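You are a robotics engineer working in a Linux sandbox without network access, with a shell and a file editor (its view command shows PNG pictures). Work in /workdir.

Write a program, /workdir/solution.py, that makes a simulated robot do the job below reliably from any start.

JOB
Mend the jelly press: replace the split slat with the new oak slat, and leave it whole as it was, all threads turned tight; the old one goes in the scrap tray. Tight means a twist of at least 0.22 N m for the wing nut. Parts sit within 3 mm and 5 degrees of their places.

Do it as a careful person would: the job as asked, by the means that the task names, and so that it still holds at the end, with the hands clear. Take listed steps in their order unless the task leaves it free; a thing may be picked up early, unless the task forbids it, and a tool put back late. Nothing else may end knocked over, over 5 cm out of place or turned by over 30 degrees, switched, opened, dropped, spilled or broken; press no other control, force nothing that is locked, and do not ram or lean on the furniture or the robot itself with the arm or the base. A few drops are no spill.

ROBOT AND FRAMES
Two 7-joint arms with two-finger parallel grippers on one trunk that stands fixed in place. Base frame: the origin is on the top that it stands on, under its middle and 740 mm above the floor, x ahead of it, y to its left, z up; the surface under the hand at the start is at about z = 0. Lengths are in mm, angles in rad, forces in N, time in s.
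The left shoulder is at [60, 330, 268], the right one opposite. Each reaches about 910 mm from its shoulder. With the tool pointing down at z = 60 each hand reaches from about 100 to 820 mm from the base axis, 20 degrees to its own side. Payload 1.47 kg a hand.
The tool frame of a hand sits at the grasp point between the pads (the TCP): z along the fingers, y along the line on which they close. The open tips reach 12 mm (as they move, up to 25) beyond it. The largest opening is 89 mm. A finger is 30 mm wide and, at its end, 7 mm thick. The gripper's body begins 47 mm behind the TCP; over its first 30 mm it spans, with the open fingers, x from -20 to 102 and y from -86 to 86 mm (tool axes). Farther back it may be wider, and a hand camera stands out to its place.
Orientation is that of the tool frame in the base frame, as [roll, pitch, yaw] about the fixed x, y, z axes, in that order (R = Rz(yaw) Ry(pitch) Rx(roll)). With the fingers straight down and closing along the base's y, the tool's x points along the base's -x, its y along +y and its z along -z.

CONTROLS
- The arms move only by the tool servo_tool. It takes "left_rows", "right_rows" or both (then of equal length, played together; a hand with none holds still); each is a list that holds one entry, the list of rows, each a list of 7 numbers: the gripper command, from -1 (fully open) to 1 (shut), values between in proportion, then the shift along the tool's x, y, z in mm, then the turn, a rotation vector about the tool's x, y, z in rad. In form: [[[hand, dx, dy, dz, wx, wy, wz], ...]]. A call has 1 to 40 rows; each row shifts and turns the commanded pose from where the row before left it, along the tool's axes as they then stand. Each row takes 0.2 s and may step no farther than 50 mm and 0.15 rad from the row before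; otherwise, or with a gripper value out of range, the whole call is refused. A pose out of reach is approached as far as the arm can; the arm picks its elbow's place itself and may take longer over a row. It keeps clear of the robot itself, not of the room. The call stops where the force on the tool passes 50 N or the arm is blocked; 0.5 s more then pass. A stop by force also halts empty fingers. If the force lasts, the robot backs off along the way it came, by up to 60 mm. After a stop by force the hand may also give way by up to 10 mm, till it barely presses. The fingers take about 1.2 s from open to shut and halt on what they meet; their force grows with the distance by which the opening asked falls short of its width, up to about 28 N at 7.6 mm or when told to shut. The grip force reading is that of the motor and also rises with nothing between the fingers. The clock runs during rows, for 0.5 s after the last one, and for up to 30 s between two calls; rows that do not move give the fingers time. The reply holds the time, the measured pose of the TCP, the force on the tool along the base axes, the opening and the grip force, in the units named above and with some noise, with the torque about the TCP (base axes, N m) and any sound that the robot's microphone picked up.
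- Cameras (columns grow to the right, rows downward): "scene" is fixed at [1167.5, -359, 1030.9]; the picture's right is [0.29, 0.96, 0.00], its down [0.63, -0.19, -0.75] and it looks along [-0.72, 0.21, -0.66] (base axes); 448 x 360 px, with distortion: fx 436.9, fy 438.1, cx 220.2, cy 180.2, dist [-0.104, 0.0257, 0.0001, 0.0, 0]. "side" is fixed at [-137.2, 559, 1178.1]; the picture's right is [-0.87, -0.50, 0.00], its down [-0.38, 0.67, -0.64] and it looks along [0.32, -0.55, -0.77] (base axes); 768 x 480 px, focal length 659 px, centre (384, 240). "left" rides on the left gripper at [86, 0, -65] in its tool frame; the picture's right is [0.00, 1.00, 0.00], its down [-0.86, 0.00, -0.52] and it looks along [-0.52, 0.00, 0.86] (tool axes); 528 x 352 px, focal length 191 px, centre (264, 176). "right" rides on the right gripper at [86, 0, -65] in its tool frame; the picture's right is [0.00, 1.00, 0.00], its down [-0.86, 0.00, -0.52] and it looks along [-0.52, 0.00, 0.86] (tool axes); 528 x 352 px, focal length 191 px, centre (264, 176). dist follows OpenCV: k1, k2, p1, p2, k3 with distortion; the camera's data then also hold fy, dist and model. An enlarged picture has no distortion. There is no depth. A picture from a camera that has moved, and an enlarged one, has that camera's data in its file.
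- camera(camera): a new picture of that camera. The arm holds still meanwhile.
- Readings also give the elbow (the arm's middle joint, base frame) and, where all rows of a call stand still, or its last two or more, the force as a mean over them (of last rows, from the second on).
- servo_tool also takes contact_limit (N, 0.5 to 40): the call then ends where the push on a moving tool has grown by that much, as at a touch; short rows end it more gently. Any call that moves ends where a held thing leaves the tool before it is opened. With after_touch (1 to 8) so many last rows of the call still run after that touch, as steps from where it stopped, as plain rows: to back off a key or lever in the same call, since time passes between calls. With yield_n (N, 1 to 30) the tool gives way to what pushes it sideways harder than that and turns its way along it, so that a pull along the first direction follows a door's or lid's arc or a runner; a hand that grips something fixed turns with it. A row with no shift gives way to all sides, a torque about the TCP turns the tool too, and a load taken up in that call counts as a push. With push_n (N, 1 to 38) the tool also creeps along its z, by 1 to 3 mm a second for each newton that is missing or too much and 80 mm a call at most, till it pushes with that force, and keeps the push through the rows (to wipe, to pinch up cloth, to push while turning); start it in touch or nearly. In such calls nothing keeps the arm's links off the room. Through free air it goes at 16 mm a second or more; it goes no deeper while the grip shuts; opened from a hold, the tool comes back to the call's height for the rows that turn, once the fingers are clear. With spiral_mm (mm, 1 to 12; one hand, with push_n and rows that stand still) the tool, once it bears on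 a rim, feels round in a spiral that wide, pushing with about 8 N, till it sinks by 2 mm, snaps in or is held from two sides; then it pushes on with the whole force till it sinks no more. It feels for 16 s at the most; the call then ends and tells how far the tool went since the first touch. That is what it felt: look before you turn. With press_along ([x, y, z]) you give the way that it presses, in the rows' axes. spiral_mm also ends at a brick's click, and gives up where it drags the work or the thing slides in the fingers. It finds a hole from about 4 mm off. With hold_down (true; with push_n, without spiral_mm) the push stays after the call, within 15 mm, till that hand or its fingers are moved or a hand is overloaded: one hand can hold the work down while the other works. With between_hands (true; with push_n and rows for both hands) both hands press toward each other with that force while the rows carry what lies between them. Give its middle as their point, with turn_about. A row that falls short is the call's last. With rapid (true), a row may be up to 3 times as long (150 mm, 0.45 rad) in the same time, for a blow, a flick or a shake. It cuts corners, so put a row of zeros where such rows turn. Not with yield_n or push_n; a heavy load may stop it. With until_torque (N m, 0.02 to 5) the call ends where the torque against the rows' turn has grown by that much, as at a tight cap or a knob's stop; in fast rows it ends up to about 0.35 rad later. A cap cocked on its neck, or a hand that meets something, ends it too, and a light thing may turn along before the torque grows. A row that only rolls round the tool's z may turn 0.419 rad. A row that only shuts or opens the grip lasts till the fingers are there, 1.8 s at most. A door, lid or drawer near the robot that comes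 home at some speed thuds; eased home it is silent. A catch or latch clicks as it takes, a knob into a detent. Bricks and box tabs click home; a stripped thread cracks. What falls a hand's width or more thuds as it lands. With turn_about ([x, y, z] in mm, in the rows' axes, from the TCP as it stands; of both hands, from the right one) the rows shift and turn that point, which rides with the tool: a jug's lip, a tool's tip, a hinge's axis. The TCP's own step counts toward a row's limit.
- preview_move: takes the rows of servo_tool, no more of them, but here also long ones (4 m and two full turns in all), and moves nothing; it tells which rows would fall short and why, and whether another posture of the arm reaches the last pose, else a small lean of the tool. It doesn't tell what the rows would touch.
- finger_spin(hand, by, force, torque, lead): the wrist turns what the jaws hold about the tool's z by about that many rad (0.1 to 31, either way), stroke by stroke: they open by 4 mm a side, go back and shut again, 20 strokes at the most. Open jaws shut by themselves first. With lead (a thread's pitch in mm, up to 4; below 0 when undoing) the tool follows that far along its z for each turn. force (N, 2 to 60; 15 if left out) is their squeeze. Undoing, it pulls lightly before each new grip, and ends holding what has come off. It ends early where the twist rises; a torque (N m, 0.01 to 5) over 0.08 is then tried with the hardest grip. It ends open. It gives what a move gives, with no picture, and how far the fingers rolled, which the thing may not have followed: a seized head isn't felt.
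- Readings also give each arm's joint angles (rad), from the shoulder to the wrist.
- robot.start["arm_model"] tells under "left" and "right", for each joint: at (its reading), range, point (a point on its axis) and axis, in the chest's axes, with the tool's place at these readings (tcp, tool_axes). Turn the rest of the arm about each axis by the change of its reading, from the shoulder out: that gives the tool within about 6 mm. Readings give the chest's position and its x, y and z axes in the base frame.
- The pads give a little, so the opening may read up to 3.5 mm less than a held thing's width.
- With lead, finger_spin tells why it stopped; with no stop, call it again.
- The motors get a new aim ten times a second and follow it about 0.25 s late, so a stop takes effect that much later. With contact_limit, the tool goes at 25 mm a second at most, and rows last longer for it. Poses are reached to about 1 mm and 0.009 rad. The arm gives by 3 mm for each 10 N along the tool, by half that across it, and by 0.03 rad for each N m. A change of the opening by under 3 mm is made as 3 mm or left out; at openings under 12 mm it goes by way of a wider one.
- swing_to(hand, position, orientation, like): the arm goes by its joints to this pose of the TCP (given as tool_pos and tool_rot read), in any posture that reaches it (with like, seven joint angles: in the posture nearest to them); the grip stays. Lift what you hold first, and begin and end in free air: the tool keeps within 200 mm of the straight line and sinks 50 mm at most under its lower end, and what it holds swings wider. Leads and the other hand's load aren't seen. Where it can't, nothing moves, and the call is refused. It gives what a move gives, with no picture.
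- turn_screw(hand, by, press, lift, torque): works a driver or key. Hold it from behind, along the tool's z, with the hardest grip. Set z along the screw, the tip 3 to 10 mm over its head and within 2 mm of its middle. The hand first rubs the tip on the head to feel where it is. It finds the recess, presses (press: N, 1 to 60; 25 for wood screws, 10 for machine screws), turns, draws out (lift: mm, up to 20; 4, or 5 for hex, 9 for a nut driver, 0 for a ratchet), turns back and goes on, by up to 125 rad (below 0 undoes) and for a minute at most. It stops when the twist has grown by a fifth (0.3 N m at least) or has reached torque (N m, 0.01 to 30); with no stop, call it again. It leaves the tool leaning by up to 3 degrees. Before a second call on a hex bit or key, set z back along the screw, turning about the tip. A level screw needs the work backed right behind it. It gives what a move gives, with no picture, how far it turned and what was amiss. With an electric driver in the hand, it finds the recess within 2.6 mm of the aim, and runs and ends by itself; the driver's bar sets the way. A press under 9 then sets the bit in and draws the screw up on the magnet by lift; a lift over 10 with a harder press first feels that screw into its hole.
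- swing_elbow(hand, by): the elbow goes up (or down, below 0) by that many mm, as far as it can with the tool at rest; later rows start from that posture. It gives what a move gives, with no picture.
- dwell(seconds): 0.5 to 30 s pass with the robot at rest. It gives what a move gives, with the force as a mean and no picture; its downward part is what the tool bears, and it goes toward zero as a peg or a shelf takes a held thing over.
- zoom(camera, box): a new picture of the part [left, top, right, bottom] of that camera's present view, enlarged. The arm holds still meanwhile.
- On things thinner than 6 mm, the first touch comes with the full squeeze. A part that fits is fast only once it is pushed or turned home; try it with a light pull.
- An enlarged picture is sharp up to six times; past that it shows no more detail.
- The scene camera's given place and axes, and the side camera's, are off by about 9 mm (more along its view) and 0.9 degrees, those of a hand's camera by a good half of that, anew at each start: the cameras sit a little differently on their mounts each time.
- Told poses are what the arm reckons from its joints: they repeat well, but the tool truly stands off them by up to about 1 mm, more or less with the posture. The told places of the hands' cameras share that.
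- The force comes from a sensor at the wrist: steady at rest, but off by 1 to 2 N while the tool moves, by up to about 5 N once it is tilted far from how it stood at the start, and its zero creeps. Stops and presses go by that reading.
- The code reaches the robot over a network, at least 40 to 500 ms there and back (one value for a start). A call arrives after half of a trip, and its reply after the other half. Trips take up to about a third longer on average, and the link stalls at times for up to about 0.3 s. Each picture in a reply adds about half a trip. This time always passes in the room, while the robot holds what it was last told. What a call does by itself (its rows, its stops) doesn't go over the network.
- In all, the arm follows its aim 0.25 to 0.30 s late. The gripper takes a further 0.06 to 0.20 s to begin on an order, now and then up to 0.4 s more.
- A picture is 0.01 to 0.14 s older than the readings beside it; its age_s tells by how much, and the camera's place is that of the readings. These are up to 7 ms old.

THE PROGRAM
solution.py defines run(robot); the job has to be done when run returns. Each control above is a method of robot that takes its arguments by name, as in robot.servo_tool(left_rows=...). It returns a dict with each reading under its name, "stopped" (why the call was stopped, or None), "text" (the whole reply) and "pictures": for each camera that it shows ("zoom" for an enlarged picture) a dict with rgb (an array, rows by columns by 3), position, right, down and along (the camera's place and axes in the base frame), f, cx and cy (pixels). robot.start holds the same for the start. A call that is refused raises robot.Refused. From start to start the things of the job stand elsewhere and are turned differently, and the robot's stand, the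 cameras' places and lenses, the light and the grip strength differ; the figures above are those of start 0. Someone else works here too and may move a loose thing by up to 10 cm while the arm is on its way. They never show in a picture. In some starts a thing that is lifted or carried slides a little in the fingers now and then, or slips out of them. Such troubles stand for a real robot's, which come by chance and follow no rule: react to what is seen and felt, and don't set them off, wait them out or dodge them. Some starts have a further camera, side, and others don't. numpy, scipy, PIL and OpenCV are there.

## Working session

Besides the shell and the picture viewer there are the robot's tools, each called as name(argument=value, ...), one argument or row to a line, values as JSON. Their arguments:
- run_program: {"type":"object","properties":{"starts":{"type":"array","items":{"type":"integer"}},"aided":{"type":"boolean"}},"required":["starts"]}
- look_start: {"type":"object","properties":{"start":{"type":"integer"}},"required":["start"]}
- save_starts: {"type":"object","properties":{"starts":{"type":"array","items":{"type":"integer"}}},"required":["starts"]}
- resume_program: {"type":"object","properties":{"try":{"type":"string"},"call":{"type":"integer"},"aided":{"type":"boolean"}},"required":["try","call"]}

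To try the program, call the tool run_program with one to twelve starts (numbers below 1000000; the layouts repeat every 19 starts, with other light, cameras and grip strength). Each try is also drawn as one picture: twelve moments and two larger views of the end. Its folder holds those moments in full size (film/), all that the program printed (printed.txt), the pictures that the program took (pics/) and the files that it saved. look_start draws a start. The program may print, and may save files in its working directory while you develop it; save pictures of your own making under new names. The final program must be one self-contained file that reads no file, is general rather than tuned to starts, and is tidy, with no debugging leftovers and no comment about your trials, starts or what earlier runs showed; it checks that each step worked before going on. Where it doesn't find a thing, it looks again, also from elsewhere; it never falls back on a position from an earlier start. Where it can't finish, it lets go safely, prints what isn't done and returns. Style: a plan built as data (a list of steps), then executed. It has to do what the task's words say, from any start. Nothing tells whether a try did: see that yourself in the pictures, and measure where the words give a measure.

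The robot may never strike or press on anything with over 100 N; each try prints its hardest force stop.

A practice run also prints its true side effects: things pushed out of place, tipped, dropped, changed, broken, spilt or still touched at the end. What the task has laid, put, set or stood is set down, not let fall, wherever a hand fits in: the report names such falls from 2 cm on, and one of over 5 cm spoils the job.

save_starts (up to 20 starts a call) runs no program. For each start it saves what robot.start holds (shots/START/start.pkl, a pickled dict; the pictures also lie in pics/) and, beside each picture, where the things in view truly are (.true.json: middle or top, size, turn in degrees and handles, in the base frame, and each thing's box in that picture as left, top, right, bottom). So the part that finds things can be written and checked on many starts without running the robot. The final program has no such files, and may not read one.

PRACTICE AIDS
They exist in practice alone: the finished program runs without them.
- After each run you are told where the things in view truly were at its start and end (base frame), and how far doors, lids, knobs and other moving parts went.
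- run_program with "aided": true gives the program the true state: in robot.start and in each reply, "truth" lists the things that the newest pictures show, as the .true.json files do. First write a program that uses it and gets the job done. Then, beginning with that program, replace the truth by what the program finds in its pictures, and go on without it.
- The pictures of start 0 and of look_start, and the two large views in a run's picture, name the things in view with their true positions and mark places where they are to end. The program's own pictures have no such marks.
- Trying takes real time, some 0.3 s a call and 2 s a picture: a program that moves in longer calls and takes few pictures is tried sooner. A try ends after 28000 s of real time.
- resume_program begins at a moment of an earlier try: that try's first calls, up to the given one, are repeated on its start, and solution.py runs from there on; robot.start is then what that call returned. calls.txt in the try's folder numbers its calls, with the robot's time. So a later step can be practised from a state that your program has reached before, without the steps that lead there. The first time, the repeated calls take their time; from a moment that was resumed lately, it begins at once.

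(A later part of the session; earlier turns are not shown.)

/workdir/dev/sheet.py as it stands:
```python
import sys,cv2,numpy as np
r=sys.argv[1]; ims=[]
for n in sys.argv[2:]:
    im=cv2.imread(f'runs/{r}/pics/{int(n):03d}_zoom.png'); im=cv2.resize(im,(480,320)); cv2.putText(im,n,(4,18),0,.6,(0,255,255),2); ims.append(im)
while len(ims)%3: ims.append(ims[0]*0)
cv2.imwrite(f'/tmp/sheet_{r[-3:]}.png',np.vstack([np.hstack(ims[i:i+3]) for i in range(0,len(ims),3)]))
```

```bash
cd /workdir && python dev/sheet.py 067_start307 365 376 382 395 397 399 445 480 491 499 546 592 628 663 697; cat resume.sh; ls dev; cat src/c_parts.py
```

```text
#!/bin/bash
# usage: resume.sh RUN STEP
cd /workdir; f=$(ls runs/$1/state_$(printf %02d $2)_call*.pkl); echo $f
python -c "
import base64;print('_RESUME=%r'%base64.b64encode(open('$f','rb').read()).decode())" > /tmp/zz_resume.py
./build.sh dev/z_debug.py /tmp/zz_resume.py
D.json
base.py
cal0.npz
dims.py
ed.py
ex1.py
ex10.py
ex11.py
ex12.py
ex13.py
ex14.py
ex15.py
ex2.py
ex3.py
ex4.py
ex5.py
ex6.py
ex7.py
ex8.py
ex9.py
fitstat.py
fitstat2.py
h_244.py
h_280.py
h_drop.py
h_grip.py
kin.py
lay_0.pkl
lay_1.pkl
lay_10.pkl
lay_11.pkl
lay_12.pkl
lay_13.pkl
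lay_14.pkl
lay_15.pkl
lay_16.pkl
lay_17.pkl
lay_18.pkl
lay_2.pkl
lay_3.pkl
lay_4.pkl
lay_5.pkl
lay_6.pkl
lay_7.pkl
lay_8.pkl
lay_9.pkl
lib.py
lint.py
mont.py
off.py
ortho.py
s280.py
sheet.py
show.sh
steps.sh
t1.py
t10.py
t11.py
t12.py
t13.py
t2.py
t3.py
t4.py
t5.py
t6.py
t7.py
t8.py
t9.py
t_corner.py
t_mock.py
t_tray.py
t_trayfit.py
t_trayfit2.py
trays.py
z_debug.py
# ---------------------------------------------------------------- the parts
# Each part's origin is the middle of its underside; its x runs along its length.

BOARD_HALF = np.array([325.0, 125.0])
BOARD_TOP = 12.0
TRAY_FLOOR = 4.0
CAGE_FLOOR = 36.0
POST_X = 87.0
THREAD_PITCH = 1.25
THREAD_LENGTH = 8.0
PAD = 16.0
DOWN = np.diag([-1.0, 1.0, -1.0, 1.0])


def decagon(*profile):
    """Like lathe, with ten flat sides at the profile's radii."""
    corners = [(radius / np.cos(np.pi / 10), z) for radius, z in profile]
    return moved(turn(z=np.pi / 10), lathe(*corners, sides=10))


def base_shape():
    half = np.array([[105, -28.5], [105, 28.5], [58.5, 72], [-58.5, 72]])
    plate = np.vstack([half, -half])
    solids = [loft((plate, 0), (plate, 16)),
              lathe((66, 16), (69, 16), (69, 28), (66, 28)),
              decagon((50.5, 16), (55.4, 16), (55.4, 36), (50.5, 36)),
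              decagon((0, 16), (41.6, 16), (41.6, 36), (0, 36))]
    for x in (-POST_X, POST_X):
        solids += [rod(6.9, 16, 167, 16, x), lathe((0, 167), (4, 167), (4, 192), (3.1, 193), (0, 193), x=x)]
    return Shape(solids, [rod(11, 16, 28, 8, x) for x in (-POST_X, POST_X)])


def yoke_shape():
    handle = moved(shift(z=109) @ turn(x=np.pi / 2), rod(3.9, -40, 40, 16))
    boss = lathe((0, 66), (14, 66), (12, 77), (0, 77), sides=24)
    holes = [rod(4.6, 65.9, 66.05, 16, x) for x in (-POST_X, POST_X)]
    bar, knob, plunger, spindle = block(100, 14, 54, 66), rod(9, 100, 116), rod(33, 0, 10, 32), rod(6, 10, 100, 8)
    return Shape([bar, boss, knob, handle, plunger, *holes], [spindle])


def nut_shape():
    outline = np.array([[6.4, 2.5], [18.8, 8.6], [18.8, 19.5], [17.2, 22], [10.9, 22], [6, 11.4]])
    wing = moved(turn(x=np.pi / 2), loft((outline, -2.4), (outline, 2.4)))
    hub = lathe((4.3, 0), (9, 0), (8.05, 12.2), (4.3, 12.2), sides=24)
    return Shape([hub, wing, moved(turn(z=np.pi), wing)], spacing=1.5)


def tray_shape():
    rim = [(59.2, 49.2, 12.6, 24.85), (61.1, 51.1, 14.5, 24.85), (61.1, 51.1, 14.5, 25), (59.2, 49.2, 12.6, 25)]
    pan = [(0.2, 0.2, 0.1, 0), (57.6, 47.6, 12.5, 0), (59.7, 49.7, 12.5, 24.85), rim[0],
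           (56.1, 46.1, 11.5, TRAY_FLOOR), (0.2, 0.2, 0.1, TRAY_FLOOR)]
    return Shape(*([np.array([rounded(*ring) for ring in rings])] for rings in (rim, pan)), spacing=4)


def hand_shape(opening):
    """The gripper with its camera and wrist, in the tool's frame."""
    tip, pad = np.sqrt(55 ** 2 - (opening / 2 - 9) ** 2) - 30, opening / 2
    solids = [block(29, 56, -120, -45, x=8), block(18, 30, -117, -76, x=-35), rod(52, -260, -115, 12),
              block(14, 14, -92, -69, x=92)]
    for side in (-1, 1):
        solids += [block(15.5, 4, tip - 48, tip + 0.5, y=side * (pad + 3.6)),
                   block(9, 8, tip - 56, tip - 9, y=side * (pad + 8)),
                   loft((oblong(15, 26, y=side * 36), -46), (oblong(15, 12, y=side * (pad + 16)), tip - 33))]
    return Shape([], solids)


@functools.lru_cache
def hand_points(opening, leaning=False):
    """The gripper's corners and points all over it; where it leans, the joints behind it come low as well."""
    shape, joints = hand_shape(opening), Shape([], [rod(120, -290, -205, 12)])
    corners = np.unique(shape.triangles.reshape(-1, 3), axis=0)
    return np.vstack([corners, shape.skin(1200), joints.skin(500 if leaning else 0)])


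def is_red(rgb):
    red, green, blue = np.moveaxis(rgb, -1, 0)
    return (red > 1.5 * green) & (red - green > 3 * (green - blue))


def is_blue(rgb):
    return rgb[..., 2] > 1.2 * rgb[..., 0]


def is_brass(rgb):
    red, green, blue = np.moveaxis(rgb, -1, 0)
    return (blue < 0.5 * green) & (red < 2.2 * green)


def is_oak(rgb):
    red, green, blue = np.moveaxis(rgb, -1, 0)
    return (red > 1.3 * blue) & (green > 1.08 * blue) & (red < 2.2 * green)


def is_grey(rgb):
    red, _, blue = np.moveaxis(rgb, -1, 0)
    return (red < 1.6 * blue + 10) & (blue < 1.35 * red + 5)


# looks: in how many turns about its z it looks the same (0 for all).
# rests: the ways it may come to lie, as tilts about its x after a turn about its z, in degrees.
# grips: the usual one comes first.
Kind = namedtuple("Kind", "shape colour looks rests grips fitting", defaults=[[(0, 0)], (), None])
# pose: the tool's, in the part's frame. opening: to come in with. width: to expect between the pads.
# leans: the degrees by which the tool may lean about its closing line.
# rest, then: a makeshift grip only serves to put the part down in the pose rest, to be taken with the grip then.
Grip = namedtuple("Grip", "pose opening width leans rest then", defaults=[(0,), np.eye(4), None])
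# How far it may be off in the fingers; the height over its seat to aim from; the depth and slack of the seat.
Fitting = namedtuple("Fitting", "play hover depth slack")


def from_above(height, yaw=0.0):
    return standing(0, 0, height, deg(yaw)) @ DOWN


def leaned(grip, lean):
    """The grip with the tool leaning by so many degrees about the line between the pads."""
    return grip._replace(pose=grip.pose @ shift(z=PAD) @ turn(y=deg(lean)) @ shift(z=-PAD))


SLAT_SHAPE = Shape([loft((oblong(11, 4), 0), (oblong(11, 4), 76), (oblong(9.2, 2.2), 80))], spacing=2)
END_FOR_END = shift(z=80) @ turn(y=np.pi)
HOOP_SHAPE = Shape([lathe((54, 0), (57, 0), (57, 17), (40, 17), (40, 12), (51, 12))], spacing=4)
COLLAR_SHAPE = Shape([lathe((36, 0), (39, 0), (39, 7), (45, 7), (45, 10), (52, 35), (49, 35), (42, 10), (36, 10))],
                     spacing=4)
RING_RESTS = [(0, 0), (12, 0), (25, 0), (40, 0)]
ALL_LEANS = (0, 20, 40, 55, 70, 90, 112, 135)

BOARD = Kind(Shape([block(*BOARD_HALF, 0, BOARD_TOP)], spacing=8), is_oak, 2)
BASE = Kind(base_shape(), is_red, 2)
TRAY = Kind(tray_shape(), is_blue, 2)
HOLDER = Kind(Shape([block(22, 15.8, 0, 16)], spacing=2), is_oak, 2)
SLAT = Kind(SLAT_SHAPE, is_oak, 2, [(0, 0), (90, 0), (90, 90), (72, 0), (108, 0)],
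            [Grip(from_above(87), 20, 8, ALL_LEANS), Grip(from_above(80, 90), 33, 22, ALL_LEANS)],
            Fitting((0.5, 0.5, 5, 0.003, 0.003, 0.01), 90, 20, 0.45))
SPLIT_SLAT = SLAT._replace(colour=is_grey)
NUT = Kind(nut_shape(), is_brass, 2, [(0, 0), (55, 0), (95, 14), (95, -14), (118, 0), (150, 0), (180, 0)],
           [Grip(from_above(28), 32, 16.7, (0, 10, 20)), Grip(from_above(24, 90), 50, 37.3, (55,)),
            Grip(from_above(27.5, 90), 50, 37.3, (0, 20, 40, 94, 115, 135))],
           Fitting((0.05, 0.05, 5, 0.01, 0.01, 0.3), 30, 6, 1.0))
YOKE = Kind(yoke_shape(), is_red, 2, [(0, 0), (20, 90), (39, 90), (86, 0)],
            [Grip(from_above(126, 90), 46, 18, (0, 20, 45))],
            Fitting((3, 3, 5, 0.03, 0.03, 0.3), 42, 26, 1.2))
HOOP = Kind(HOOP_SHAPE, is_red, 0, RING_RESTS,
            [Grip(shift(y=-47.2) @ from_above(30), 38, 19)],
            Fitting((3, 3, 5, 0.05, 0.05, 1e-6), 32, 12, 1.5))
COLLAR = Kind(COLLAR_SHAPE, is_grey, 0, RING_RESTS,
              [Grip(shift(0, -48.5, 38.5) @ turn(x=deg(11)) @ DOWN, 26, 5.3)],
              Fitting((3, 3, 5, 0.05, 0.05, 1e-6), 28, 7, 1.2))

# Where the parts sit, in the base's frame.
SLAT_SEATS = [turn(z=k * np.pi / 5) @ shift(0, -46, 16) for k in range(10)]
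HOOP_SEAT, COLLAR_SEAT, YOKE_SEAT = shift(z=84), shift(z=94), shift(z=113)
NUT_SEATS = [shift(x, 0, 179) for x in (-POST_X, POST_X)]
```

View /tmp/sheet_300.png

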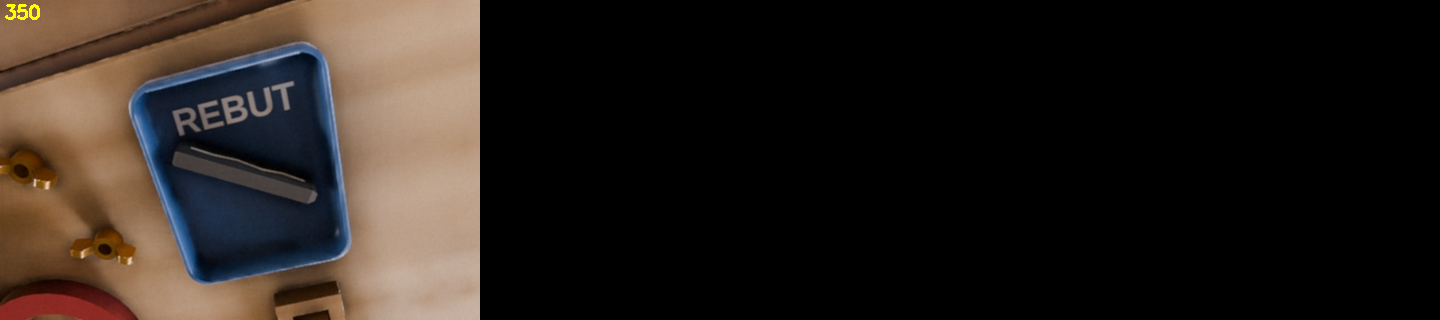

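View /tmp/sheet_307.png

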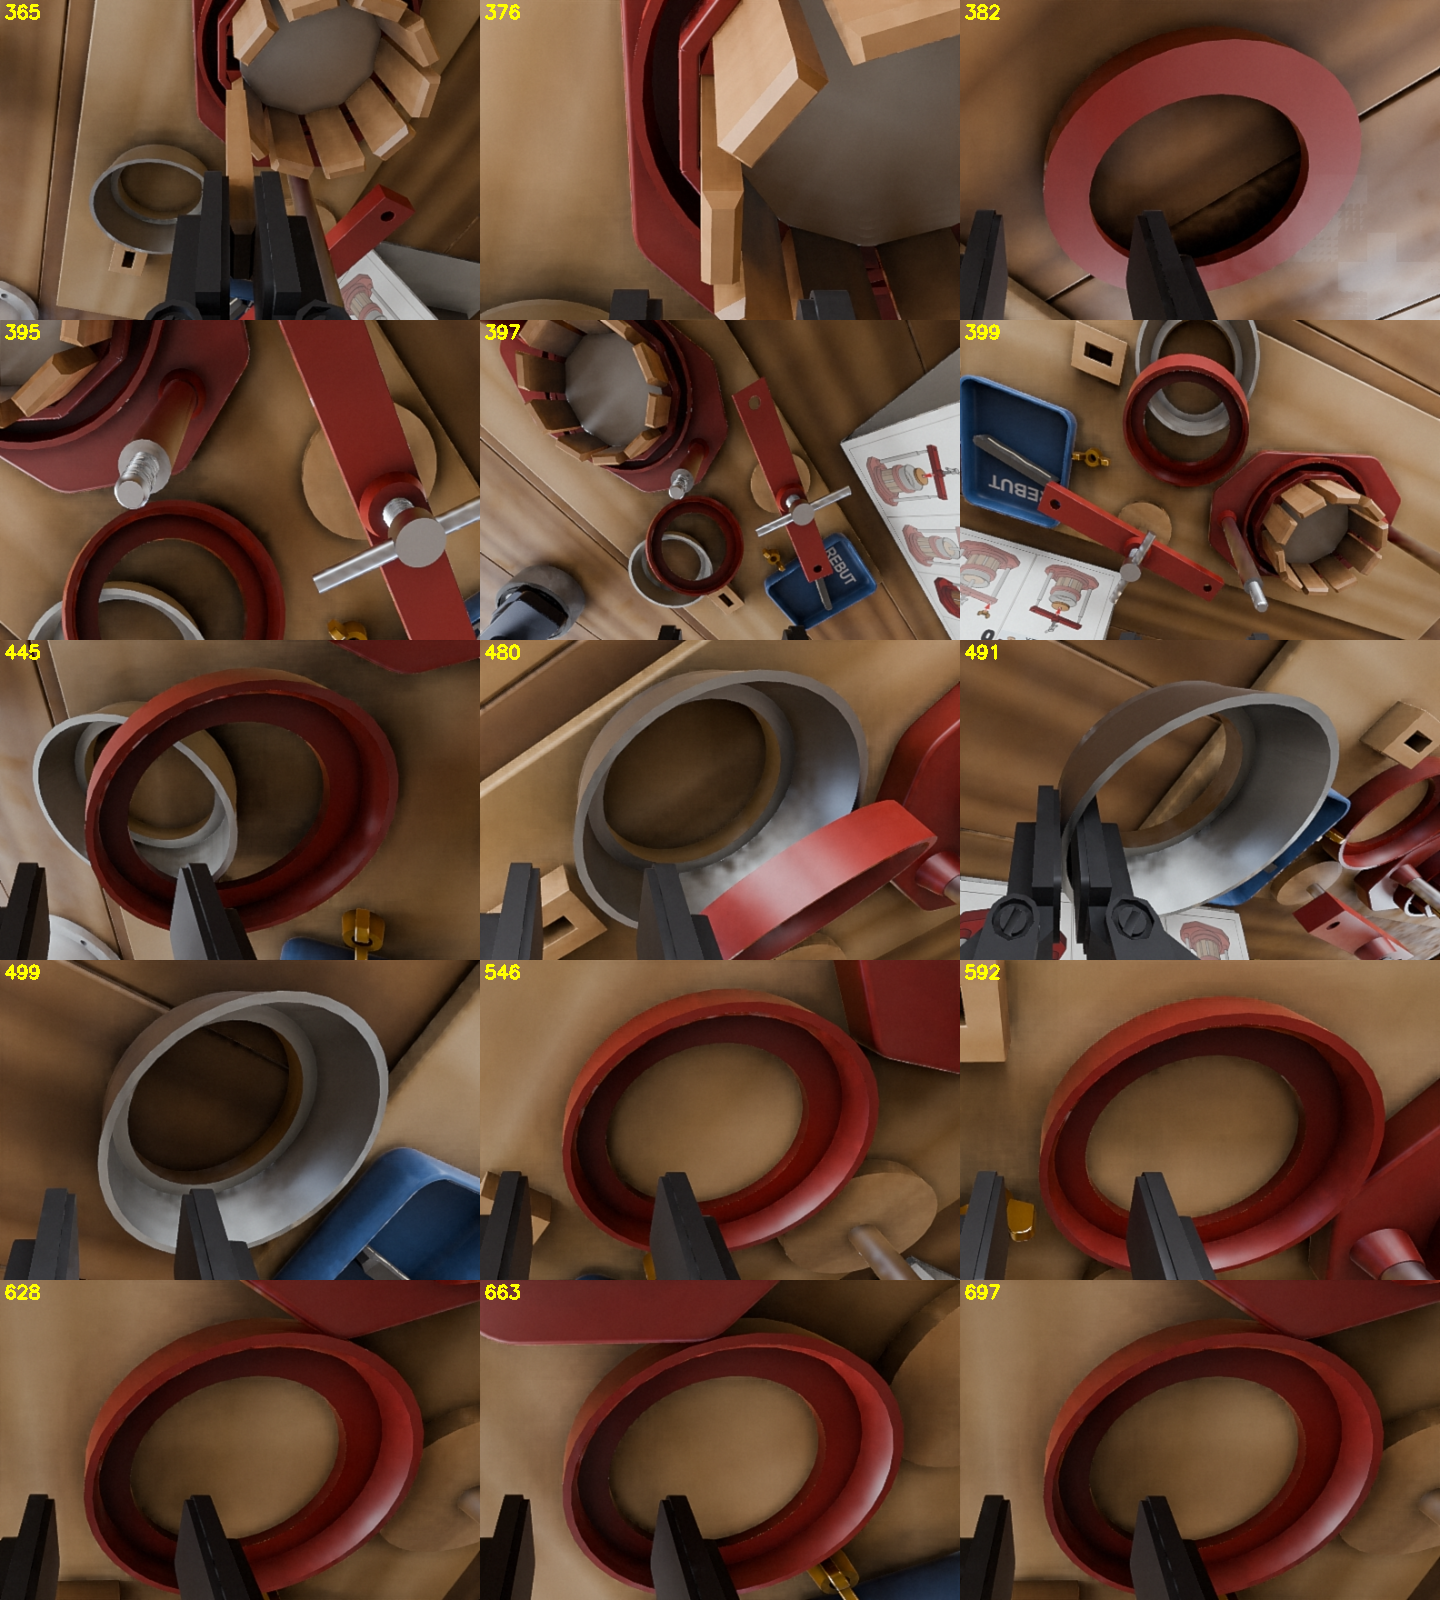

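```bash
cd /workdir && for f in $(grep -l "^\(hoop\|collar\): it slipped" runs/0[2-6]*/printed.txt); do echo "$f $(grep -c '^hoop: it slipped' $f) $(grep -c '^collar: it slipped' $f) $(grep -h '^Stopped' $f | cut -c1-60)"; done; ls -d runs/0[2-6]*start* | wc -l; cat runs/067_start30[049]/printed.txt; sed -n 1,110p src/f_scene.py
```

```text
runs/025_start2/printed.txt 1 0 
runs/027_start39/printed.txt 1 0 Stopped: the new slat could not be brought. Not done: put in
runs/027_start44/printed.txt 1 0 Stopped: the press was not found. Not done: take off the hoo
runs/027_start45/printed.txt 0 1 Stopped: the first wing nut could not be brought. Not done: 
runs/027_start48/printed.txt 1 1 Stopped: the collar was not found. Not done: put the collar 
runs/039_start113/printed.txt 1 0 
runs/043_start201/printed.txt 1 0 
runs/067_start304/printed.txt 1 0 
runs/067_start307/printed.txt 1 0 Stopped: the hoop could not be brought. Not done: put the ho
307
yoke: it slipped out of the fingers
yoke: it slipped out of the fingers
hoop: it slipped out of the fingers
hoop: the hoop was not where it had been
# ---------------------------------------------------------------- what is where

class Thing:
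    """A thing of the job. It stands free or rides on a carrier: the press base or the hand."""

    def __init__(self, name, kind):
        self.name, self.kind = name, kind
        self.carrier = self.local = None
        self.grip = kind.grips[0] if kind.grips else None

    @property
    def pose(self):
        return self.local if self.carrier is None else self.carrier.pose @ self.local

    @property
    def points(self):
        return moved(self.pose, self.kind.shape.points)

    @property
    def middle(self):
        return moved(self.pose, self.kind.shape.middle)

    @property
    def play(self):
        return NEARLY_LEVEL if tilt_of(self.pose) < 0.05 else LYING

    @property
    def askew(self):
        """Whether its grip is a makeshift one."""
        return self.grip.then is not None

    @property
    def on_wing(self):
        """Whether it is a nut that lies on its side."""
        return self.kind is NUT and abs(self.pose[2, 2]) < 0.6

    @property
    def range(self):
        """(shape, pose) of the room that the thing may take up if somebody has moved it."""
        radius = np.linalg.norm((self.points - self.middle)[:, :2], axis=1).max()
        return Shape([], [rod(radius + 100, 0, self.points[:, 2].max())]), shift(*self.middle[:2])

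    def put(self, pose, carrier=None):
        self.carrier = carrier
        self.local = pose if carrier is None else inverse(carrier.pose) @ pose

    def update(self, pose):
        """Take over a measured pose, turned as nearly as before as the thing's looks allow."""
        if self.local is not None:
            pose = min((pose @ way for way in self.likenesses()), key=lambda p: angle_between(self.pose, p))
        self.put(pose, self.carrier)

    def likenesses(self):
        """The turns about its own z that leave it looking the same."""
        count = self.kind.looks or 24
        return [turn(z=wrap(2 * np.pi * k / count)) for k in range(count)]

    def possible_grips(self):
        """The usual grip, and makeshift ones that stand the thing up or, where that is too far, lay it down."""
        usual = self.kind.grips[0]
        level = turn(z=wrap(np.arctan2(-self.pose[2, 0], self.pose[2, 1]), np.pi) * self.on_wing)
        for plain, way in itertools.product(self.kind.grips, self.likenesses()):
            grip = plain._replace(pose=level @ way @ plain.pose)
            for lean in {sign * lean for lean in plain.leans for sign in (-1, 1)}:
                if abs(lean) < 90:
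                    yield leaned(grip, lean)._replace(then=usual if lean or plain is not usual else None)
                    continue
                for end in [np.eye(4), END_FOR_END] if self.kind.shape is SLAT_SHAPE else [np.eye(4)]:
                    rest = self.kind.shape.resting(DOWN @ inverse(end @ leaned(grip, 90 * np.sign(lean)).pose))
                    then = min(leaned(grip, 45), leaned(grip, -45), key=lambda other: (rest @ other.pose)[2, 2])
                    laying = grip._replace(pose=end @ leaned(grip, lean).pose, rest=rest, then=then)
                    yield laying
                    if self.on_wing and abs(lean) < 100:
                        yield laying._replace(pose=laying.pose @ turn(z=np.pi / 2), opening=34, width=22)


class Scene:
    """All things, as they are thought to stand."""

    def __init__(self):
        self.board, self.base = Thing("board", BOARD), Thing("press", BASE)
        self.tray, self.holder = Thing("scrap tray", TRAY), Thing("slat holder", HOLDER)
        self.yoke, self.collar, self.hoop = Thing("yoke", YOKE), Thing("collar", COLLAR), Thing("hoop", HOOP)
        self.big_parts = [self.yoke, self.collar, self.hoop]
        self.nuts = [Thing("first wing nut", NUT), Thing("second wing nut", NUT)]
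        self.slats = [Thing("slat", SLAT) for _ in SLAT_SEATS]
        self.new_slat, self.split_slat = Thing("new slat", SLAT), Thing("split slat", SPLIT_SLAT)
        self.seats = dict(zip([*self.big_parts, *self.nuts, *self.slats],
                              [YOKE_SEAT, COLLAR_SEAT, HOOP_SEAT, *NUT_SEATS, *SLAT_SEATS]))
        for thing, seat in self.seats.items():
            thing.carrier, thing.local = self.base, seat
        self.things = [self.base, self.tray, self.holder, self.new_slat, self.split_slat, *self.seats]

    @property
    def loose(self):
        """The things that stand by themselves, apart from the press."""
        return [thing for thing in self.things[1:] if thing.carrier is None and thing.local is not None]

    @property
    def back(self):
        """The x of the board's far edge. The instruction stand and the furniture rise behind it."""
        return self.board.points[:, 0].max()

    def body(self, thing):
        """The thing's shape together with all that rides on it."""
        riders = [(rider.kind.shape, rider.local) for rider in self.things if rider.carrier is thing]
        return Shape.joined(thing.kind.shape, riders)

    def apart_from(self, *things):
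        """(shape, pose) of all other things whose place is known."""
```

```bash
cd /workdir && cat src/e_arm.py; sed -n 110,210p src/f_scene.py
```

```text
# ---------------------------------------------------------------- the arm

SHOULDERS = {"left": np.array([60.0, 330.0]), "right": np.array([60.0, -330.0])}
FULL_OPENING = 89.0
WRIST_LIMIT = 2.9


def pointing(position, yaw):
    """A tool pose with the fingers down; at yaw 0 the camera is on the robot's side."""
    return standing(*position, yaw) @ DOWN


def split_yaw(tool):
    """A tool's orientation as a yaw and the lean that is left."""
    upright = tool @ DOWN
    yaw = np.arctan2(upright[1, 0] - upright[0, 1], upright[0, 0] + upright[1, 1])
    return yaw, rotvec(turn(z=-yaw) @ upright)


class Hand:
    """One arm: its commanded pose (aim), its readings and its moves."""

    def __init__(self, robot, side):
        self.robot, self.side, self.shoulder = robot, side, SHOULDERS[side]
        self.reply = robot.start
        self.aim = self.pose
        self.opening = FULL_OPENING
        self.least_width = None

    def reading(self, name):
        return np.array(self.reply[f"{self.side}_{name}"], float)

    @property
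    def pose(self):
        pose = shift(*self.reading("tool_pos"))
        pose[:3, :3] = Rotation.from_euler("xyz", self.reading("tool_rot")).as_matrix()
        return pose

    @property
    def width(self):
        return float(self.reading("grip_width"))

    @property
    def wrist(self):
        return self.reading("joint angles")[6]

    @property
    def drift(self):
        """How far the shoulder's joints are from the plain posture, in which the elbow is in line with the tool."""
        first, _, third = self.reading("joint angles")[:3]
        return max(abs(first - self.bearing(self.pose)), abs(third))

    def bearing(self, tool):
        x, y = tool[:2, 3] - self.shoulder
        return np.arctan2(y, x)

    def distance(self, tool):
        return np.linalg.norm(tool[:2, 3] - self.shoulder)

    def wrist_angle(self, tool):
        """About where the last joint stands when the tool, pointing down, has this pose."""
        return wrap(self.bearing(tool) - split_yaw(tool)[0] - np.pi)

    def reaches(self, tool, nearest=150, farthest=690):
        return nearest < self.distance(tool) < farthest and abs(self.wrist_angle(tool)) < WRIST_LIMIT

    def vantage(self, point, height, wrist):
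        """A tool pose over the point, or as near to that as the arm gets with ease, with the last joint at wrist."""
        offset = np.array([np.clip(point[0], 220 + 0.3 * max(point[1], 0), 430), point[1]]) - self.shoulder
        distance = np.clip(np.linalg.norm(offset), 230, np.sqrt(665 ** 2 - (height - 40) ** 2))
        over = shift(*(self.shoulder + unit(offset) * distance), height)
        return pointing(over[:3, 3], self.bearing(over) - wrist - np.pi)

    def can_follow(self, poses):
        """Whether the arm could go from where it is through these poses."""
        rows = self.rows(self.aim, poses[::-(len(poses) // 40 + 1)][::-1])
        return "short" not in self.robot.preview_move(**{f"{self.side}_rows": [rows]})["text"]

    def line(self, start, goal, step=42.0, swing=0.14):
        """Poses along the straight way, but round the shoulder, turning the way that the wrist allows."""
        (yaw, lean), (last_yaw, last_lean) = split_yaw(start), split_yaw(goal)
        wrist, spin = self.wrist_angle(start), wrap(last_yaw - yaw)
        if start is self.aim:
            wrist = self.wrist + wrap(wrist - self.wrist)
        wrist += self.bearing(goal) - self.bearing(start) - spin
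        if abs(wrist) > np.pi and abs(spin) > 0.02:
            spin += 2 * np.pi * np.sign(wrist)
        way, bend = goal[:3, 3] - start[:3, 3], last_lean - lean

        def between(t):
            pose = standing(*(start[:3, 3] + way * t), yaw + spin * t) @ turn(*(lean + bend * t)) @ DOWN
            shortfall = min(self.distance(start), self.distance(goal), 260) - self.distance(pose)
            return shift(*max(shortfall, 0) * unit(pose[:2, 3] - self.shoulder)) @ pose

        speed = 20 * np.linalg.norm(np.diff([between(t)[:3, 3] for t in np.linspace(0, 1, 21)], axis=0), axis=1).max()
        count = int(np.ceil(max(speed / step - 1e-6, (abs(spin) + np.linalg.norm(bend)) / swing, 1)))
        return [between(t) for t in np.arange(1, count + 1) / count]

    def rows(self, start, poses):
        steps = [inverse(a) @ b for a, b in zip([start, *poses], poses)]
        return [[1 - 2 * self.opening / FULL_OPENING, *step[:3, 3].tolist(), *rotvec(step).tolist()] for step in steps]

    def play(self, poses, **options):
        """Send the tool through the poses. Tells whether it was stopped on the way."""
        for first in range(0, len(poses), 40):
            part = poses[first:first + 40]
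            self.reply = self.robot.servo_tool(**{f"{self.side}_rows": [self.rows(self.aim, part)]}, **options)
            miss = inverse(part[-1]) @ self.pose
            stopped = bool(self.reply["stopped"]) or np.linalg.norm(np.r_[miss[:3, 3] / 8, rotvec(miss) / 0.06]) > 1
            self.aim = self.pose if stopped else part[-1]
            if self.least_width and self.width < self.least_width:
                self.least_width = None
                raise Dropped("it slipped out of the fingers")
            if stopped:
                return True
        return False

    def follow(self, poses):
        """A move through free air."""
        if self.play(poses):
            raise Trouble("the arm was held up on its way")
        if np.linalg.norm((self.aim - self.pose)[:3, 3]) > 3:
            self.trim(1.0)

    def move(self, goal, step=42.0):
        self.follow(self.line(self.aim, goal, step))

    def swing(self, goal):
        """Go to goal by the joints, ending in the plain posture."""
        orientation = Rotation.from_matrix(goal[:3, :3]).as_euler("xyz")
        plain = [float(self.bearing(goal)), 0.0, 0.0, 1.6, 0.0, 1.6, float(self.wrist_angle(goal))]
        self.reply = self.robot.swing_to(hand=self.side, position=goal[:3, 3].tolist(),
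                                         orientation=orientation.tolist(), like=plain)
        self.aim = self.pose

    def settle(self, goal, within=0.8):
        """Move to goal, and correct where the tool stays farther off than that."""
        self.move(goal)
        for _ in range(3):
            if np.linalg.norm((goal - self.pose)[:3, 3]) < within:
                break
            self.trim(0.6)
            self.move(goal)

    def trim(self, share):
        """Take a share of the tool's present error into account in the moves that follow."""
        error = inverse(self.aim) @ self.pose
        self.aim = self.aim @ shift(*(share * error[:3, 3])) @ turn(*(share * rotvec(error)))

    def feel(self, goal, limit, step=4.0):
        """Move toward goal till the push grows by limit. Tells whether it touched something."""
        return self.play(self.line(self.aim, goal, step), contact_limit=limit)

    def slide(self, way, force):
        """Move along the level way while pushing down with that force."""
        self.play([self.aim] * 5 + self.line(self.aim, shift(*way) @ self.aim, 4), push_n=force)
        self.aim = self.pose

    def rolled(self, angle, rise=0.0, swing=0.4):
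        """Poses that turn the tool about its own axis, anticlockwise from above, rising as they turn."""
        count = int(abs(angle) / swing) + 1
        return [self.aim @ shift(z=-rise * t) @ turn(z=-angle * t) for t in np.arange(1, count + 1) / count]

    def roll(self, angle, rise=0.0, swing=0.4, **options):
        return self.play(self.rolled(angle, rise, swing), **options)

    def grip(self, opening):
        self.least_width = None
        if opening != self.opening:
            self.opening = opening
            self.play([self.aim])

    @property
    def twist(self):
        """The torque about the vertical."""
        return self.reading("ft_torque")[2]


        """(shape, pose) of all other things whose place is known."""
        return [(other.kind.shape, other.pose) for other in self.things
                if other not in things and other.carrier not in things and other.local is not None
                and (other.carrier is not self.base or self.base.local is not None)]

    def surfaces(self, *things):
        """A search tree of points all over the other things."""
        skins = [moved(pose, shape.skin()) for shape, pose in self.apart_from(*things)]
        return cKDTree(np.vstack([np.empty((0, 3)), *skins]))

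    def beyond_board(self, points):
        """How far the points lie outside the board's edge; below 0 on the board."""
        return (np.abs(moved(inverse(self.board.pose), points)[..., :2]) - BOARD_HALF).max(-1)

    def ground(self, points):
        return np.where(self.beyond_board(points) < 0, BOARD_TOP, 0.0)

    def grounded(self, pose):
        """The upright pose on the ground under this one."""
        return standing(*pose[:2, 3], self.ground(pose[:3, 3]), yaw_of(pose))

    def seat_of(self, thing):
        return self.base.pose @ self.seats[thing]

    def settle(self, thing, pose):
        """Take over the pose in which a thing was found, and with it whether it is seated, scrapped or loose."""
        thing.update(pose)
        carrier = None
        if thing in self.seats and span(pose, self.seat_of(thing)) < 3 and tilt_of(pose) < 0.1:
            carrier = self.base
        if thing is self.split_slat and np.all(np.abs(moved(inverse(self.tray.pose), thing.middle)) < (54, 44, 26)):
            carrier = self.tray
        thing.put(thing.pose, carrier)


class Relief:
    """The height of whatever stands on the table, widened by a margin."""

    CELL, CORNER, CELLS = 2.0, np.array([-150.0, -850.0]), (500, 800)

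    def __init__(self, scene, solids, margin):
        heights = np.zeros(self.CELLS, np.float32)
        robot = [(Shape([], [rod(85, 0, 330, 12)]), shift(*place)) for place in (*SHOULDERS.values(), (0, 0))]
        triangles = np.concatenate([moved(pose, shape.triangles)
                                    for shape, pose in [(BOARD.shape, scene.board.pose), *robot, *solids]])
        triangles = triangles[np.cross(triangles[:, 1] - triangles[:, 0], triangles[:, 2] - triangles[:, 0])[:, 2] > 0]
        tops = triangles[..., 2].max(1)
        corners = np.round((triangles[..., :2] - self.CORNER) / self.CELL)[..., ::-1].astype(np.int32)
        for k in np.argsort(tops):
            cv2.fillConvexPoly(heights, corners[k], float(tops[k]))
        behind = self.CORNER[0] + self.CELL * np.arange(self.CELLS[0]) - scene.back - 15
        heights = np.maximum(heights, np.clip(1.8 * behind, 0, 260).astype(np.float32)[:, None])
        width = 2 * int(margin / self.CELL) + 1
        self.heights = cv2.dilate(heights, cv2.getStructuringElement(cv2.MORPH_ELLIPSE, (width, width)))

    def cells(self, points):
        cells = np.clip(np.round((points[..., :2] - self.CORNER) / self.CELL), 0, np.array(self.CELLS) - 1).astype(int)
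        return cells[..., 0], cells[..., 1]

    def under(self, points):
        return self.heights[self.cells(points)]

    def clearance(self, level):
        """For each cell, how far the ground stays at that level all round."""
        return self.CELL * cv2.distanceTransform(np.uint8(np.abs(self.heights - level) < 5), cv2.DIST_L2, 3)

    def admits(self, points, ground):
        """Whether all the points are over bare ground or well above what stands there."""
        return np.all(self.under(points) <= np.maximum(points[:, 2] - 10, ground + 1))

    def headroom(self, points):
        """The least height of the points above what stands under them."""
        return (points[..., 2] - self.under(points)).min(-1)


class Eyes:
    """The hand's camera."""

    def __init__(self, robot, hand):
        self.robot, self.hand = robot, hand
        self.mount = np.eye(4)
        self.view = Picture(robot.start["pictures"][hand.side], self.mount)
        self.bracket = inverse(hand.pose) @ self.view.told

    def picture(self, points=None, margin=10.0):
        """The whole view, or the part of it that shows the points, enlarged."""
        if points is None:
            data = self.robot.camera(camera=self.hand.side)["pictures"][self.hand.side]
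        else:
            view = self.view
            view.camera = self.hand.pose @ self.bracket @ self.mount
            pixels = np.clip(view.project(points), 0, view.size)
            low, high = pixels.min(0), pixels.max(0)
            share = (high - low + 2 * margin * view.scale_at(points.mean(0))) / view.size
            half = view.size / 2 * np.clip(share.max(), 1 / 6, 0.99)
            centre = np.clip((low + high) / 2, half, view.size - half)
            box = [int(round(side)) for side in (*(centre - half), *(centre + half))]
            data = self.robot.zoom(camera=self.hand.side, box=box)["pictures"]["zoom"]
        return Picture(data, self.mount, [(hand_shape(self.hand.width), self.hand.pose)])
```

```bash
cd /workdir && cat dev/z_debug.py dev/t_mock.py dev/off.py; sed -n 1,263p src/d_vision.py | grep -n "^def \|^class \|^[A-Z_]* =\|    def " ; grep -n "^ON_LEVEL\|^NEARLY\|^FREE\|^LYING\|^IN_SEAT" src/*.py; grep -n "def resting" -A8 src/b_shape.py; grep -n "def tilt_of\|def yaw_of" -A4 src/a_head.py
```

```text
# ---- development hooks
import time as _time, pickle as _pickle, sys as _sys
np.set_printoptions(precision=2,suppress=True,linewidth=250)
_log=open('log.txt','w'); _N=[0]; _J=[None]
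def LOG(*a):
    _log.write('%4d '%_N[0]+' '.join(map(str,a))+'\n'); _log.flush()
def _pp(T): return '%s y%.2f t%.2f'%(T[:3,3],np.degrees(yaw_of(T)),np.degrees(tilt_of(T)))
class _Robot:
    def __init__(s,r): s._r=r; s.start=r.start; s.Refused=r.Refused; s.truth=r.start.get('truth')
    def __getattr__(s,n):
        f=getattr(s._r,n)
        def call(**k):
            _N[0]+=1; r=f(**k)
            if r.get('truth'): s.truth=r['truth']
            if n=='servo_tool' and 'right_rows' in k:
                o={a:b for a,b in k.items() if 'rows' not in a}; rows=k['right_rows'][0]
                extra=[l for l in r['text'].split('\n') if not l.startswith(('stopped','left_','right_','chest','clock','left joints','right joints','head'))]
                LOG('   t%.0f'%r['clock'],'n%d'%len(rows),'g%.2f'%rows[0][0],np.array(r['right_tool_pos']),'J',np.array(r['right_joint angles']),'F',r['right_wrist_force'],'Tz',r['right_ft_torque'][2],'w',r['right_grip_width'],o or '',(r['stopped'] or '')[:90],extra or '')
            elif n=='preview_move': LOG('   preview',r['text'][:200])
            return r
        return call
def _draw(pictures,shape,pose,others,tag):
    for i,p in enumerate(pictures[:2]):
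        im=np.clip(p.rgb,0,255).astype(np.uint8).copy(); idx=p.outline(shape,pose,others,700)
        if len(idx):
            pts,px,nr=p.trace(shape,pose,idx); w=p.edges_near(px,nr,max(.4*p.scale_at(pts.mean(0)),1))[1]
            for q,ww in zip(px,w): cv2.circle(im,tuple(np.round(q*16).astype(int)),12,(0,255,0) if ww else (0,200,255),-1,cv2.LINE_AA,4)
        cv2.putText(im,'%d %s'%(_N[0],tag),(3,15),0,.5,(255,255,0),1)
        cv2.imwrite('fit_%04d_%d.jpg'%(_N[0],i),im[...,::-1])
_best_fit=best_fit
def best_fit(pictures,shape,found,play,step,others=(),colour=None,tries=6):
    t0=_time.time(); f=_best_fit(pictures,shape,found,play,step,others,colour,tries)
    fr=_sys._getframe(1); th=fr.f_locals.get('thing'); tag='%s %s %.2f/%.2f'%(fr.f_code.co_name,th.name if th else '',f.share,f.weakest)
    d=f.pose[:3,3]-th.pose[:3,3] if th and th.local is not None else ''
    if fr.f_code.co_name=='search_fallen':
        for t in _J[0].robot.truth or ():
            if 'centre' in t and t['name'].split()[-1]==th.name.split()[-1] and (t['name']!='oak slat' or t['centre'][2]!=68): LOG('      NOW',t['name'],t['centre'],t['yaw'],t['tilt'])
        LOG('      mid',moved(f.pose,th.kind.shape.middle))
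    LOG('FIT',tag,f.count,'col %.2f'%colour_share(pictures,shape,f.pose,colour,others)[0] if colour and f.count else '',_pp(f.pose),'d',d,'%.1fs'%(_time.time()-t0))
    if f.count: _draw(pictures,shape,f.pose,others,tag)
    return f
import copyreg as _cr, io as _io, base64 as _b64
_KINDS={k:v for k,v in globals().items() if isinstance(v,Kind)}
class _P(_pickle.Pickler):
    def persistent_id(s,o):
        if isinstance(o,_Robot): return 'robot'
        if isinstance(o,Kind): return next(k for k,v in _KINDS.items() if v is o)
        if isinstance(o,type) and o.__name__ in globals() and globals()[o.__name__] is o: return 'C:'+o.__name__
class _U(_pickle.Unpickler):
    def persistent_load(s,p): return s.robot if p=='robot' else globals()[p[2:]] if p[:2]=='C:' else _KINDS[p]
_RESUME=None
_plan=plan
def plan(job):
    _J[0]=job; out=[]; first=0
    if _RESUME:
        u=_U(_io.BytesIO(_b64.b64decode(_RESUME))); u.robot=job.robot; first,n,d,nuts=u.load(); view=job.eyes.view
        job.__dict__.update(d); job.eyes.view=view; job.hand.reply=job.robot.start; _N[0]+=n
    for i,(name,action,*args) in enumerate(_plan(job)):
        def step(*a,i=i,name=name,action=action):
            LOG('=== STEP',i,name); _STEP[0]=i; _SEED[0]=int(abs(job.robot.start['right_tool_pos'][0])*1000+job.robot.start['pictures']['right']['rgb'].sum()%1000)
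            view,r1,r2=job.eyes.view,job.hand.reply,job.idle_hand.reply; job.eyes.view=job.hand.reply=job.idle_hand.reply=None
            with open('state_%02d_call%d.pkl'%(i,_N[0]),'wb') as f: _P(f).dump((i,_N[0],job.__dict__,None))
            job.eyes.view,job.hand.reply,job.idle_hand.reply=view,r1,r2
            action(*a)
            for t in job.robot.truth or ():
                if 'centre' in t and (t['name']!='oak slat' or t['tilt']):
                    key=(t['name'],tuple(t['centre']),t['yaw'],t['tilt'])
                    if key not in _SEEN: _SEEN.add(key); LOG('      TRUE',*key)
        if i>=first: out.append((name,step,*args))
    return out
_SEEN=set()
_run=run
def run(robot):
    r=_Robot(robot)
    if _RESUME:
        a=r.dwell(seconds=0.5); r.start=dict(a); r.start['pictures']=r.camera(camera='right')['pictures']
    try: _run(r)
    except Exception:
        import traceback; LOG(traceback.format_exc()); raise
    LOG('=== END')

_DROPS={}; _SHIFTS={}; _STEP=[None]; _SEED=[0]
_bring=Job.bring
def bring(self,thing,deliver):
    sh=_SHIFTS.pop(_STEP[0],None)
    if sh:
        th=getattr(self.scene,sh[0]) if sh[0] else thing; rng=np.random.default_rng(_SEED[0]+_STEP[0]); a=rng.uniform(0,6.28)
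        th.put(self.scene.grounded(shift(*(sh[1]*np.array([np.cos(a),np.sin(a)])))@th.pose@turn(z=rng.uniform(-.3,.3)))); LOG('INJECT belief shift',th.name,_pp(th.pose))
    return _bring(self,thing,deliver)
Job.bring=bring
_cross=Job.cross
def cross(self,goal):
    h=self.hand
    if self.held and _STEP[0] in _DROPS and span(h.aim,goal)>40:
        fr=_DROPS.pop(_STEP[0]); poses=self.route(goal)
        if fr is None: fr=np.random.default_rng(_SEED[0]+_STEP[0]+_N[0]).uniform(.1,1.)
        k=min(len(poses),max(1,int(round(fr*len(poses))))); rows=h.rows(h.aim,poses[:k+1])[:38]
        rows[-1][0]=rows[-2][0]=-.4; rows.append([-.4]+[0]*6)
        h.reply=self.robot.servo_tool(right_rows=[rows]); h.aim=h.pose; LOG('INJECT drop',self.held.name,_pp(self.held.pose))
        h.play([h.aim])
    return _cross(self,goal)
Job.cross=cross
_print=print
def print(*a): LOG('PRINT',*a); _print(*a)
_swing=Hand.swing
def swing(self,goal):
    LOG('SWING drift %.2f'%self.drift,self.reading('joint angles'),_pp(self.pose)); _swing(self,goal); LOG('   swung',self.reading('joint angles'),_pp(self.pose),self.reply['stopped'],self.reply['clock'])
Hand.swing=swing
"""Replays the pictures of a run through the first three steps, with an arm that simply follows its rows."""
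import sys,glob,json,pickle,time; sys.path.insert(0,'.')
import solution as S
from solution import *
from PIL import Image
def load(f):
    d=json.load(open(f[:-4]+'.json')); d['rgb']=np.array(Image.open(f).convert('RGB')); return d
class R:
    class Refused(Exception): pass
    def __init__(s,run):
        s.files=[f for f in sorted(glob.glob(run+'/pics/*.png')) if '/000_' not in f]
        first=load(run+'/pics/000_right.png'); cam=Picture(first,np.eye(4)).told
        mount=shift(86,0,-65); mount[:3,:3]=Rotation.from_matrix(np.c_[[0,1,0],[-.857,0,-.515],[-.515,0,.857]]).as_matrix()
        s.T={'right':cam@inverse(mount),'left':pointing((339,196,480),0)}; s.w={'right':89,'left':89}
        s.start=s.rep(); s.start['pictures']={'right':first}
    def rep(s):
        r={'stopped':None,'text':''}
        for k,T in s.T.items():
            r[k+'_tool_pos']=T[:3,3]; r[k+'_tool_rot']=Rotation.from_matrix(T[:3,:3]).as_euler('xyz'); r[k+'_grip_width']=s.w[k]
            b=np.arctan2(*(T[:2,3]-SHOULDERS[k])[::-1]); r[k+'_joint angles']=[b,0,0,1.6,0,1.6,wrap(b-split_yaw(T)[0]-np.pi)]
        return r
    def servo_tool(s,**k):
        for side in s.T:
            for row in k.get(side+'_rows',[[]])[0]: s.T[side]=s.T[side]@shift(*row[1:4])@turn(*row[4:]); s.w[side]=(1-row[0])*44.5
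        return s.rep()
    def camera(s,camera): return {'pictures':{camera:load(s.files.pop(0))}}
    def zoom(s,camera,box): return {'pictures':{'zoom':load(s.files.pop(0))}}
for run in sys.argv[1:]:
    t=time.time(); job=Job(R(run))
    for _,a,*args in plan(job)[:3]: a(*args)
    sc=job.scene; print(run,*[np.round(x.pose[:2,3]) for x in (sc.base,sc.tray,sc.new_slat)],'%.0fs'%(time.time()-t),flush=True)
import sys; _argv=sys.argv; sys.argv=sys.argv[:1]
exec(open('dev/t_mock.py').read())
import os,re
np.set_printoptions(precision=2,suppress=True,linewidth=200)
KINDS={k:v for k,v in vars(S).items() if isinstance(v,Kind)}
class U(pickle.Unpickler):
    def persistent_load(s,p): return None if p=='robot' else getattr(S,p[2:]) if p[:2]=='C:' else KINDS[p]
def state(run,step):
    run='runs/'+run; job=Job(R(run)); i,n,d,_=U(open(glob.glob(run+'/state_%02d_*.pkl'%step)[0],'rb')).load()
    job.scene=d['scene']; job.eyes.mount=d['eyes'].mount; job.idle_hand.aim=d['idle_hand'].aim
    for t in job.scene.things:
        if t.kind.grips: t.grip=t.kind.grips[0]
    calls=[int(l.split()[0]) for l in open(run+'/calls.txt') if l.split() and l.split()[-1] in ('zoom','camera')]
    files=[f for f in sorted(glob.glob(run+'/pics/*.png'),key=lambda f:int(os.path.basename(f).split('_')[0])) if '/000_' not in f]
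    job.files=dict(zip(calls,files)); job.pic=lambda c:Picture(load(job.files[c]),job.eyes.mount)
    return job
def draw(pics,shape,pose,others=()):
    out=[]
    for p in pics:
        im=np.clip(p.rgb,0,255).astype(np.uint8).copy(); idx=p.outline(shape,pose,others,700)
        if len(idx):
            pts,px,nr=p.trace(shape,pose,idx); w=p.edges_near(px,nr,max(.4*p.scale_at(pts.mean(0)),1))[1]
            for q,ww in zip(px,w): cv2.circle(im,tuple(np.round(q*16).astype(int)),12,(0,255,0) if ww else (0,200,255),-1,cv2.LINE_AA,4)
        out.append(cv2.resize(im[...,::-1],(528,352)))
    return out
def show(job,th,*without,n=4):
    rel=job.relief(3,th,*without)
    for g in job.grips_for(th,*without)[:n]:
        T=th.pose@g.pose; print('    h %.1f'%job.hindrance(th,g,rel),'open',g.opening,'tilt %.0f'%np.degrees(tilt_of(T@DOWN)),'lean %.0f'%np.degrees(tilt_of(g.pose@DOWN)),'rest',tilt_of(g.rest).round(1),np.round(T[:3,3]),np.round(T[:3,2],2))
3:class Picture:
6:    def __init__(self, data, mount, blockers=()):
20:    def eye(self):
23:    def project(self, points):
27:    def shows(self, pixels):
30:    def scale_at(self, point):
35:    def read(image, pixels):
38:    def sample(self, layers, points, offsets, layer=0):
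49:    def outline(self, shape, pose, others=(), most=2000):
56:    def surface(self, shape, pose, others=(), count=300):
62:    def colours(self, points):
66:    def _mask(self, colour):
69:    def trace(self, shape, pose, index):
76:    def edges_near(self, pixels, normals, reach):
92:    def _edge_map(self, slack):
107:ON_LEVEL = (20, 20, 1e-3, 1e-5, 1e-5, 0.3)
108:NEARLY_LEVEL = (20, 20, 0.7, 0.003, 0.003, 0.3)
109:LYING = (20, 20, 2, 0.05, 0.05, 0.3)
110:IN_SEAT = (1, 1, 1, 0.02, 0.02, 0.3)
111:FREE = (20, 20, 20, 0.3, 0.3, 0.3)
112:MOUNT_PLAY = (5, 5, 5, 0.01, 0.01, 0.01)
115:def edge_equations(picture, shape, pose, index, reach):
130:def adjust(pictures, things, plays, reaches, others=(), calibrate=False):
164:def reconcile(pictures, fits, points, guess):
166:    def unpack(values):
169:    def misses(values):
178:def rarity(normals):
183:def judge(pictures, shape, pose, others=()):
198:def refine(pictures, shape, pose, play, others=(), reaches=(2.5, 1.5, 0.8, 0.5)):
202:def colour_share(pictures, shape, pose, colour, others=(), offsets=np.zeros((1, 3)), count=300):
209:def scan(pictures, shape, poses, places, step, colour=None):
230:def distinct(found, shape, step, most):
240:def best_fit(pictures, shape, found, play, step, others=(), colour=None, tries=6):
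250:def grid(half, step):
257:def turns(points, step, sweep):
src/d_vision.py:107:ON_LEVEL = (20, 20, 1e-3, 1e-5, 1e-5, 0.3)
src/d_vision.py:108:NEARLY_LEVEL = (20, 20, 0.7, 0.003, 0.003, 0.3)
src/d_vision.py:109:LYING = (20, 20, 2, 0.05, 0.05, 0.3)
src/d_vision.py:110:IN_SEAT = (1, 1, 1, 0.02, 0.02, 0.3)
src/d_vision.py:111:FREE = (20, 20, 20, 0.3, 0.3, 0.3)
86:    def resting(self, attitude):
87-        """The pose in which it lies on the ground over the origin, turned like attitude."""
88-        pose = turn(*rotvec(attitude)) @ shift(*-self.middle)
89-        return raised(pose, -moved(pose, self.triangles)[..., 2].min())
90-
91-    def around(self, point, radius):
92-        """The same shape, with only those edge points that lie near the point."""
93-        part, near = copy.copy(self), np.linalg.norm(self.points - point, axis=1) < radius
94-        for name in ("points", "along", "left", "right", "sharp"):
68:def yaw_of(pose):
69-    return np.arctan2(pose[1, 0], pose[0, 0])
70-
71-
72:def tilt_of(pose):
73-    return np.arccos(np.clip(pose[2, 2], -1, 1))
74-
75-
76-def angle_between(first, second):
```

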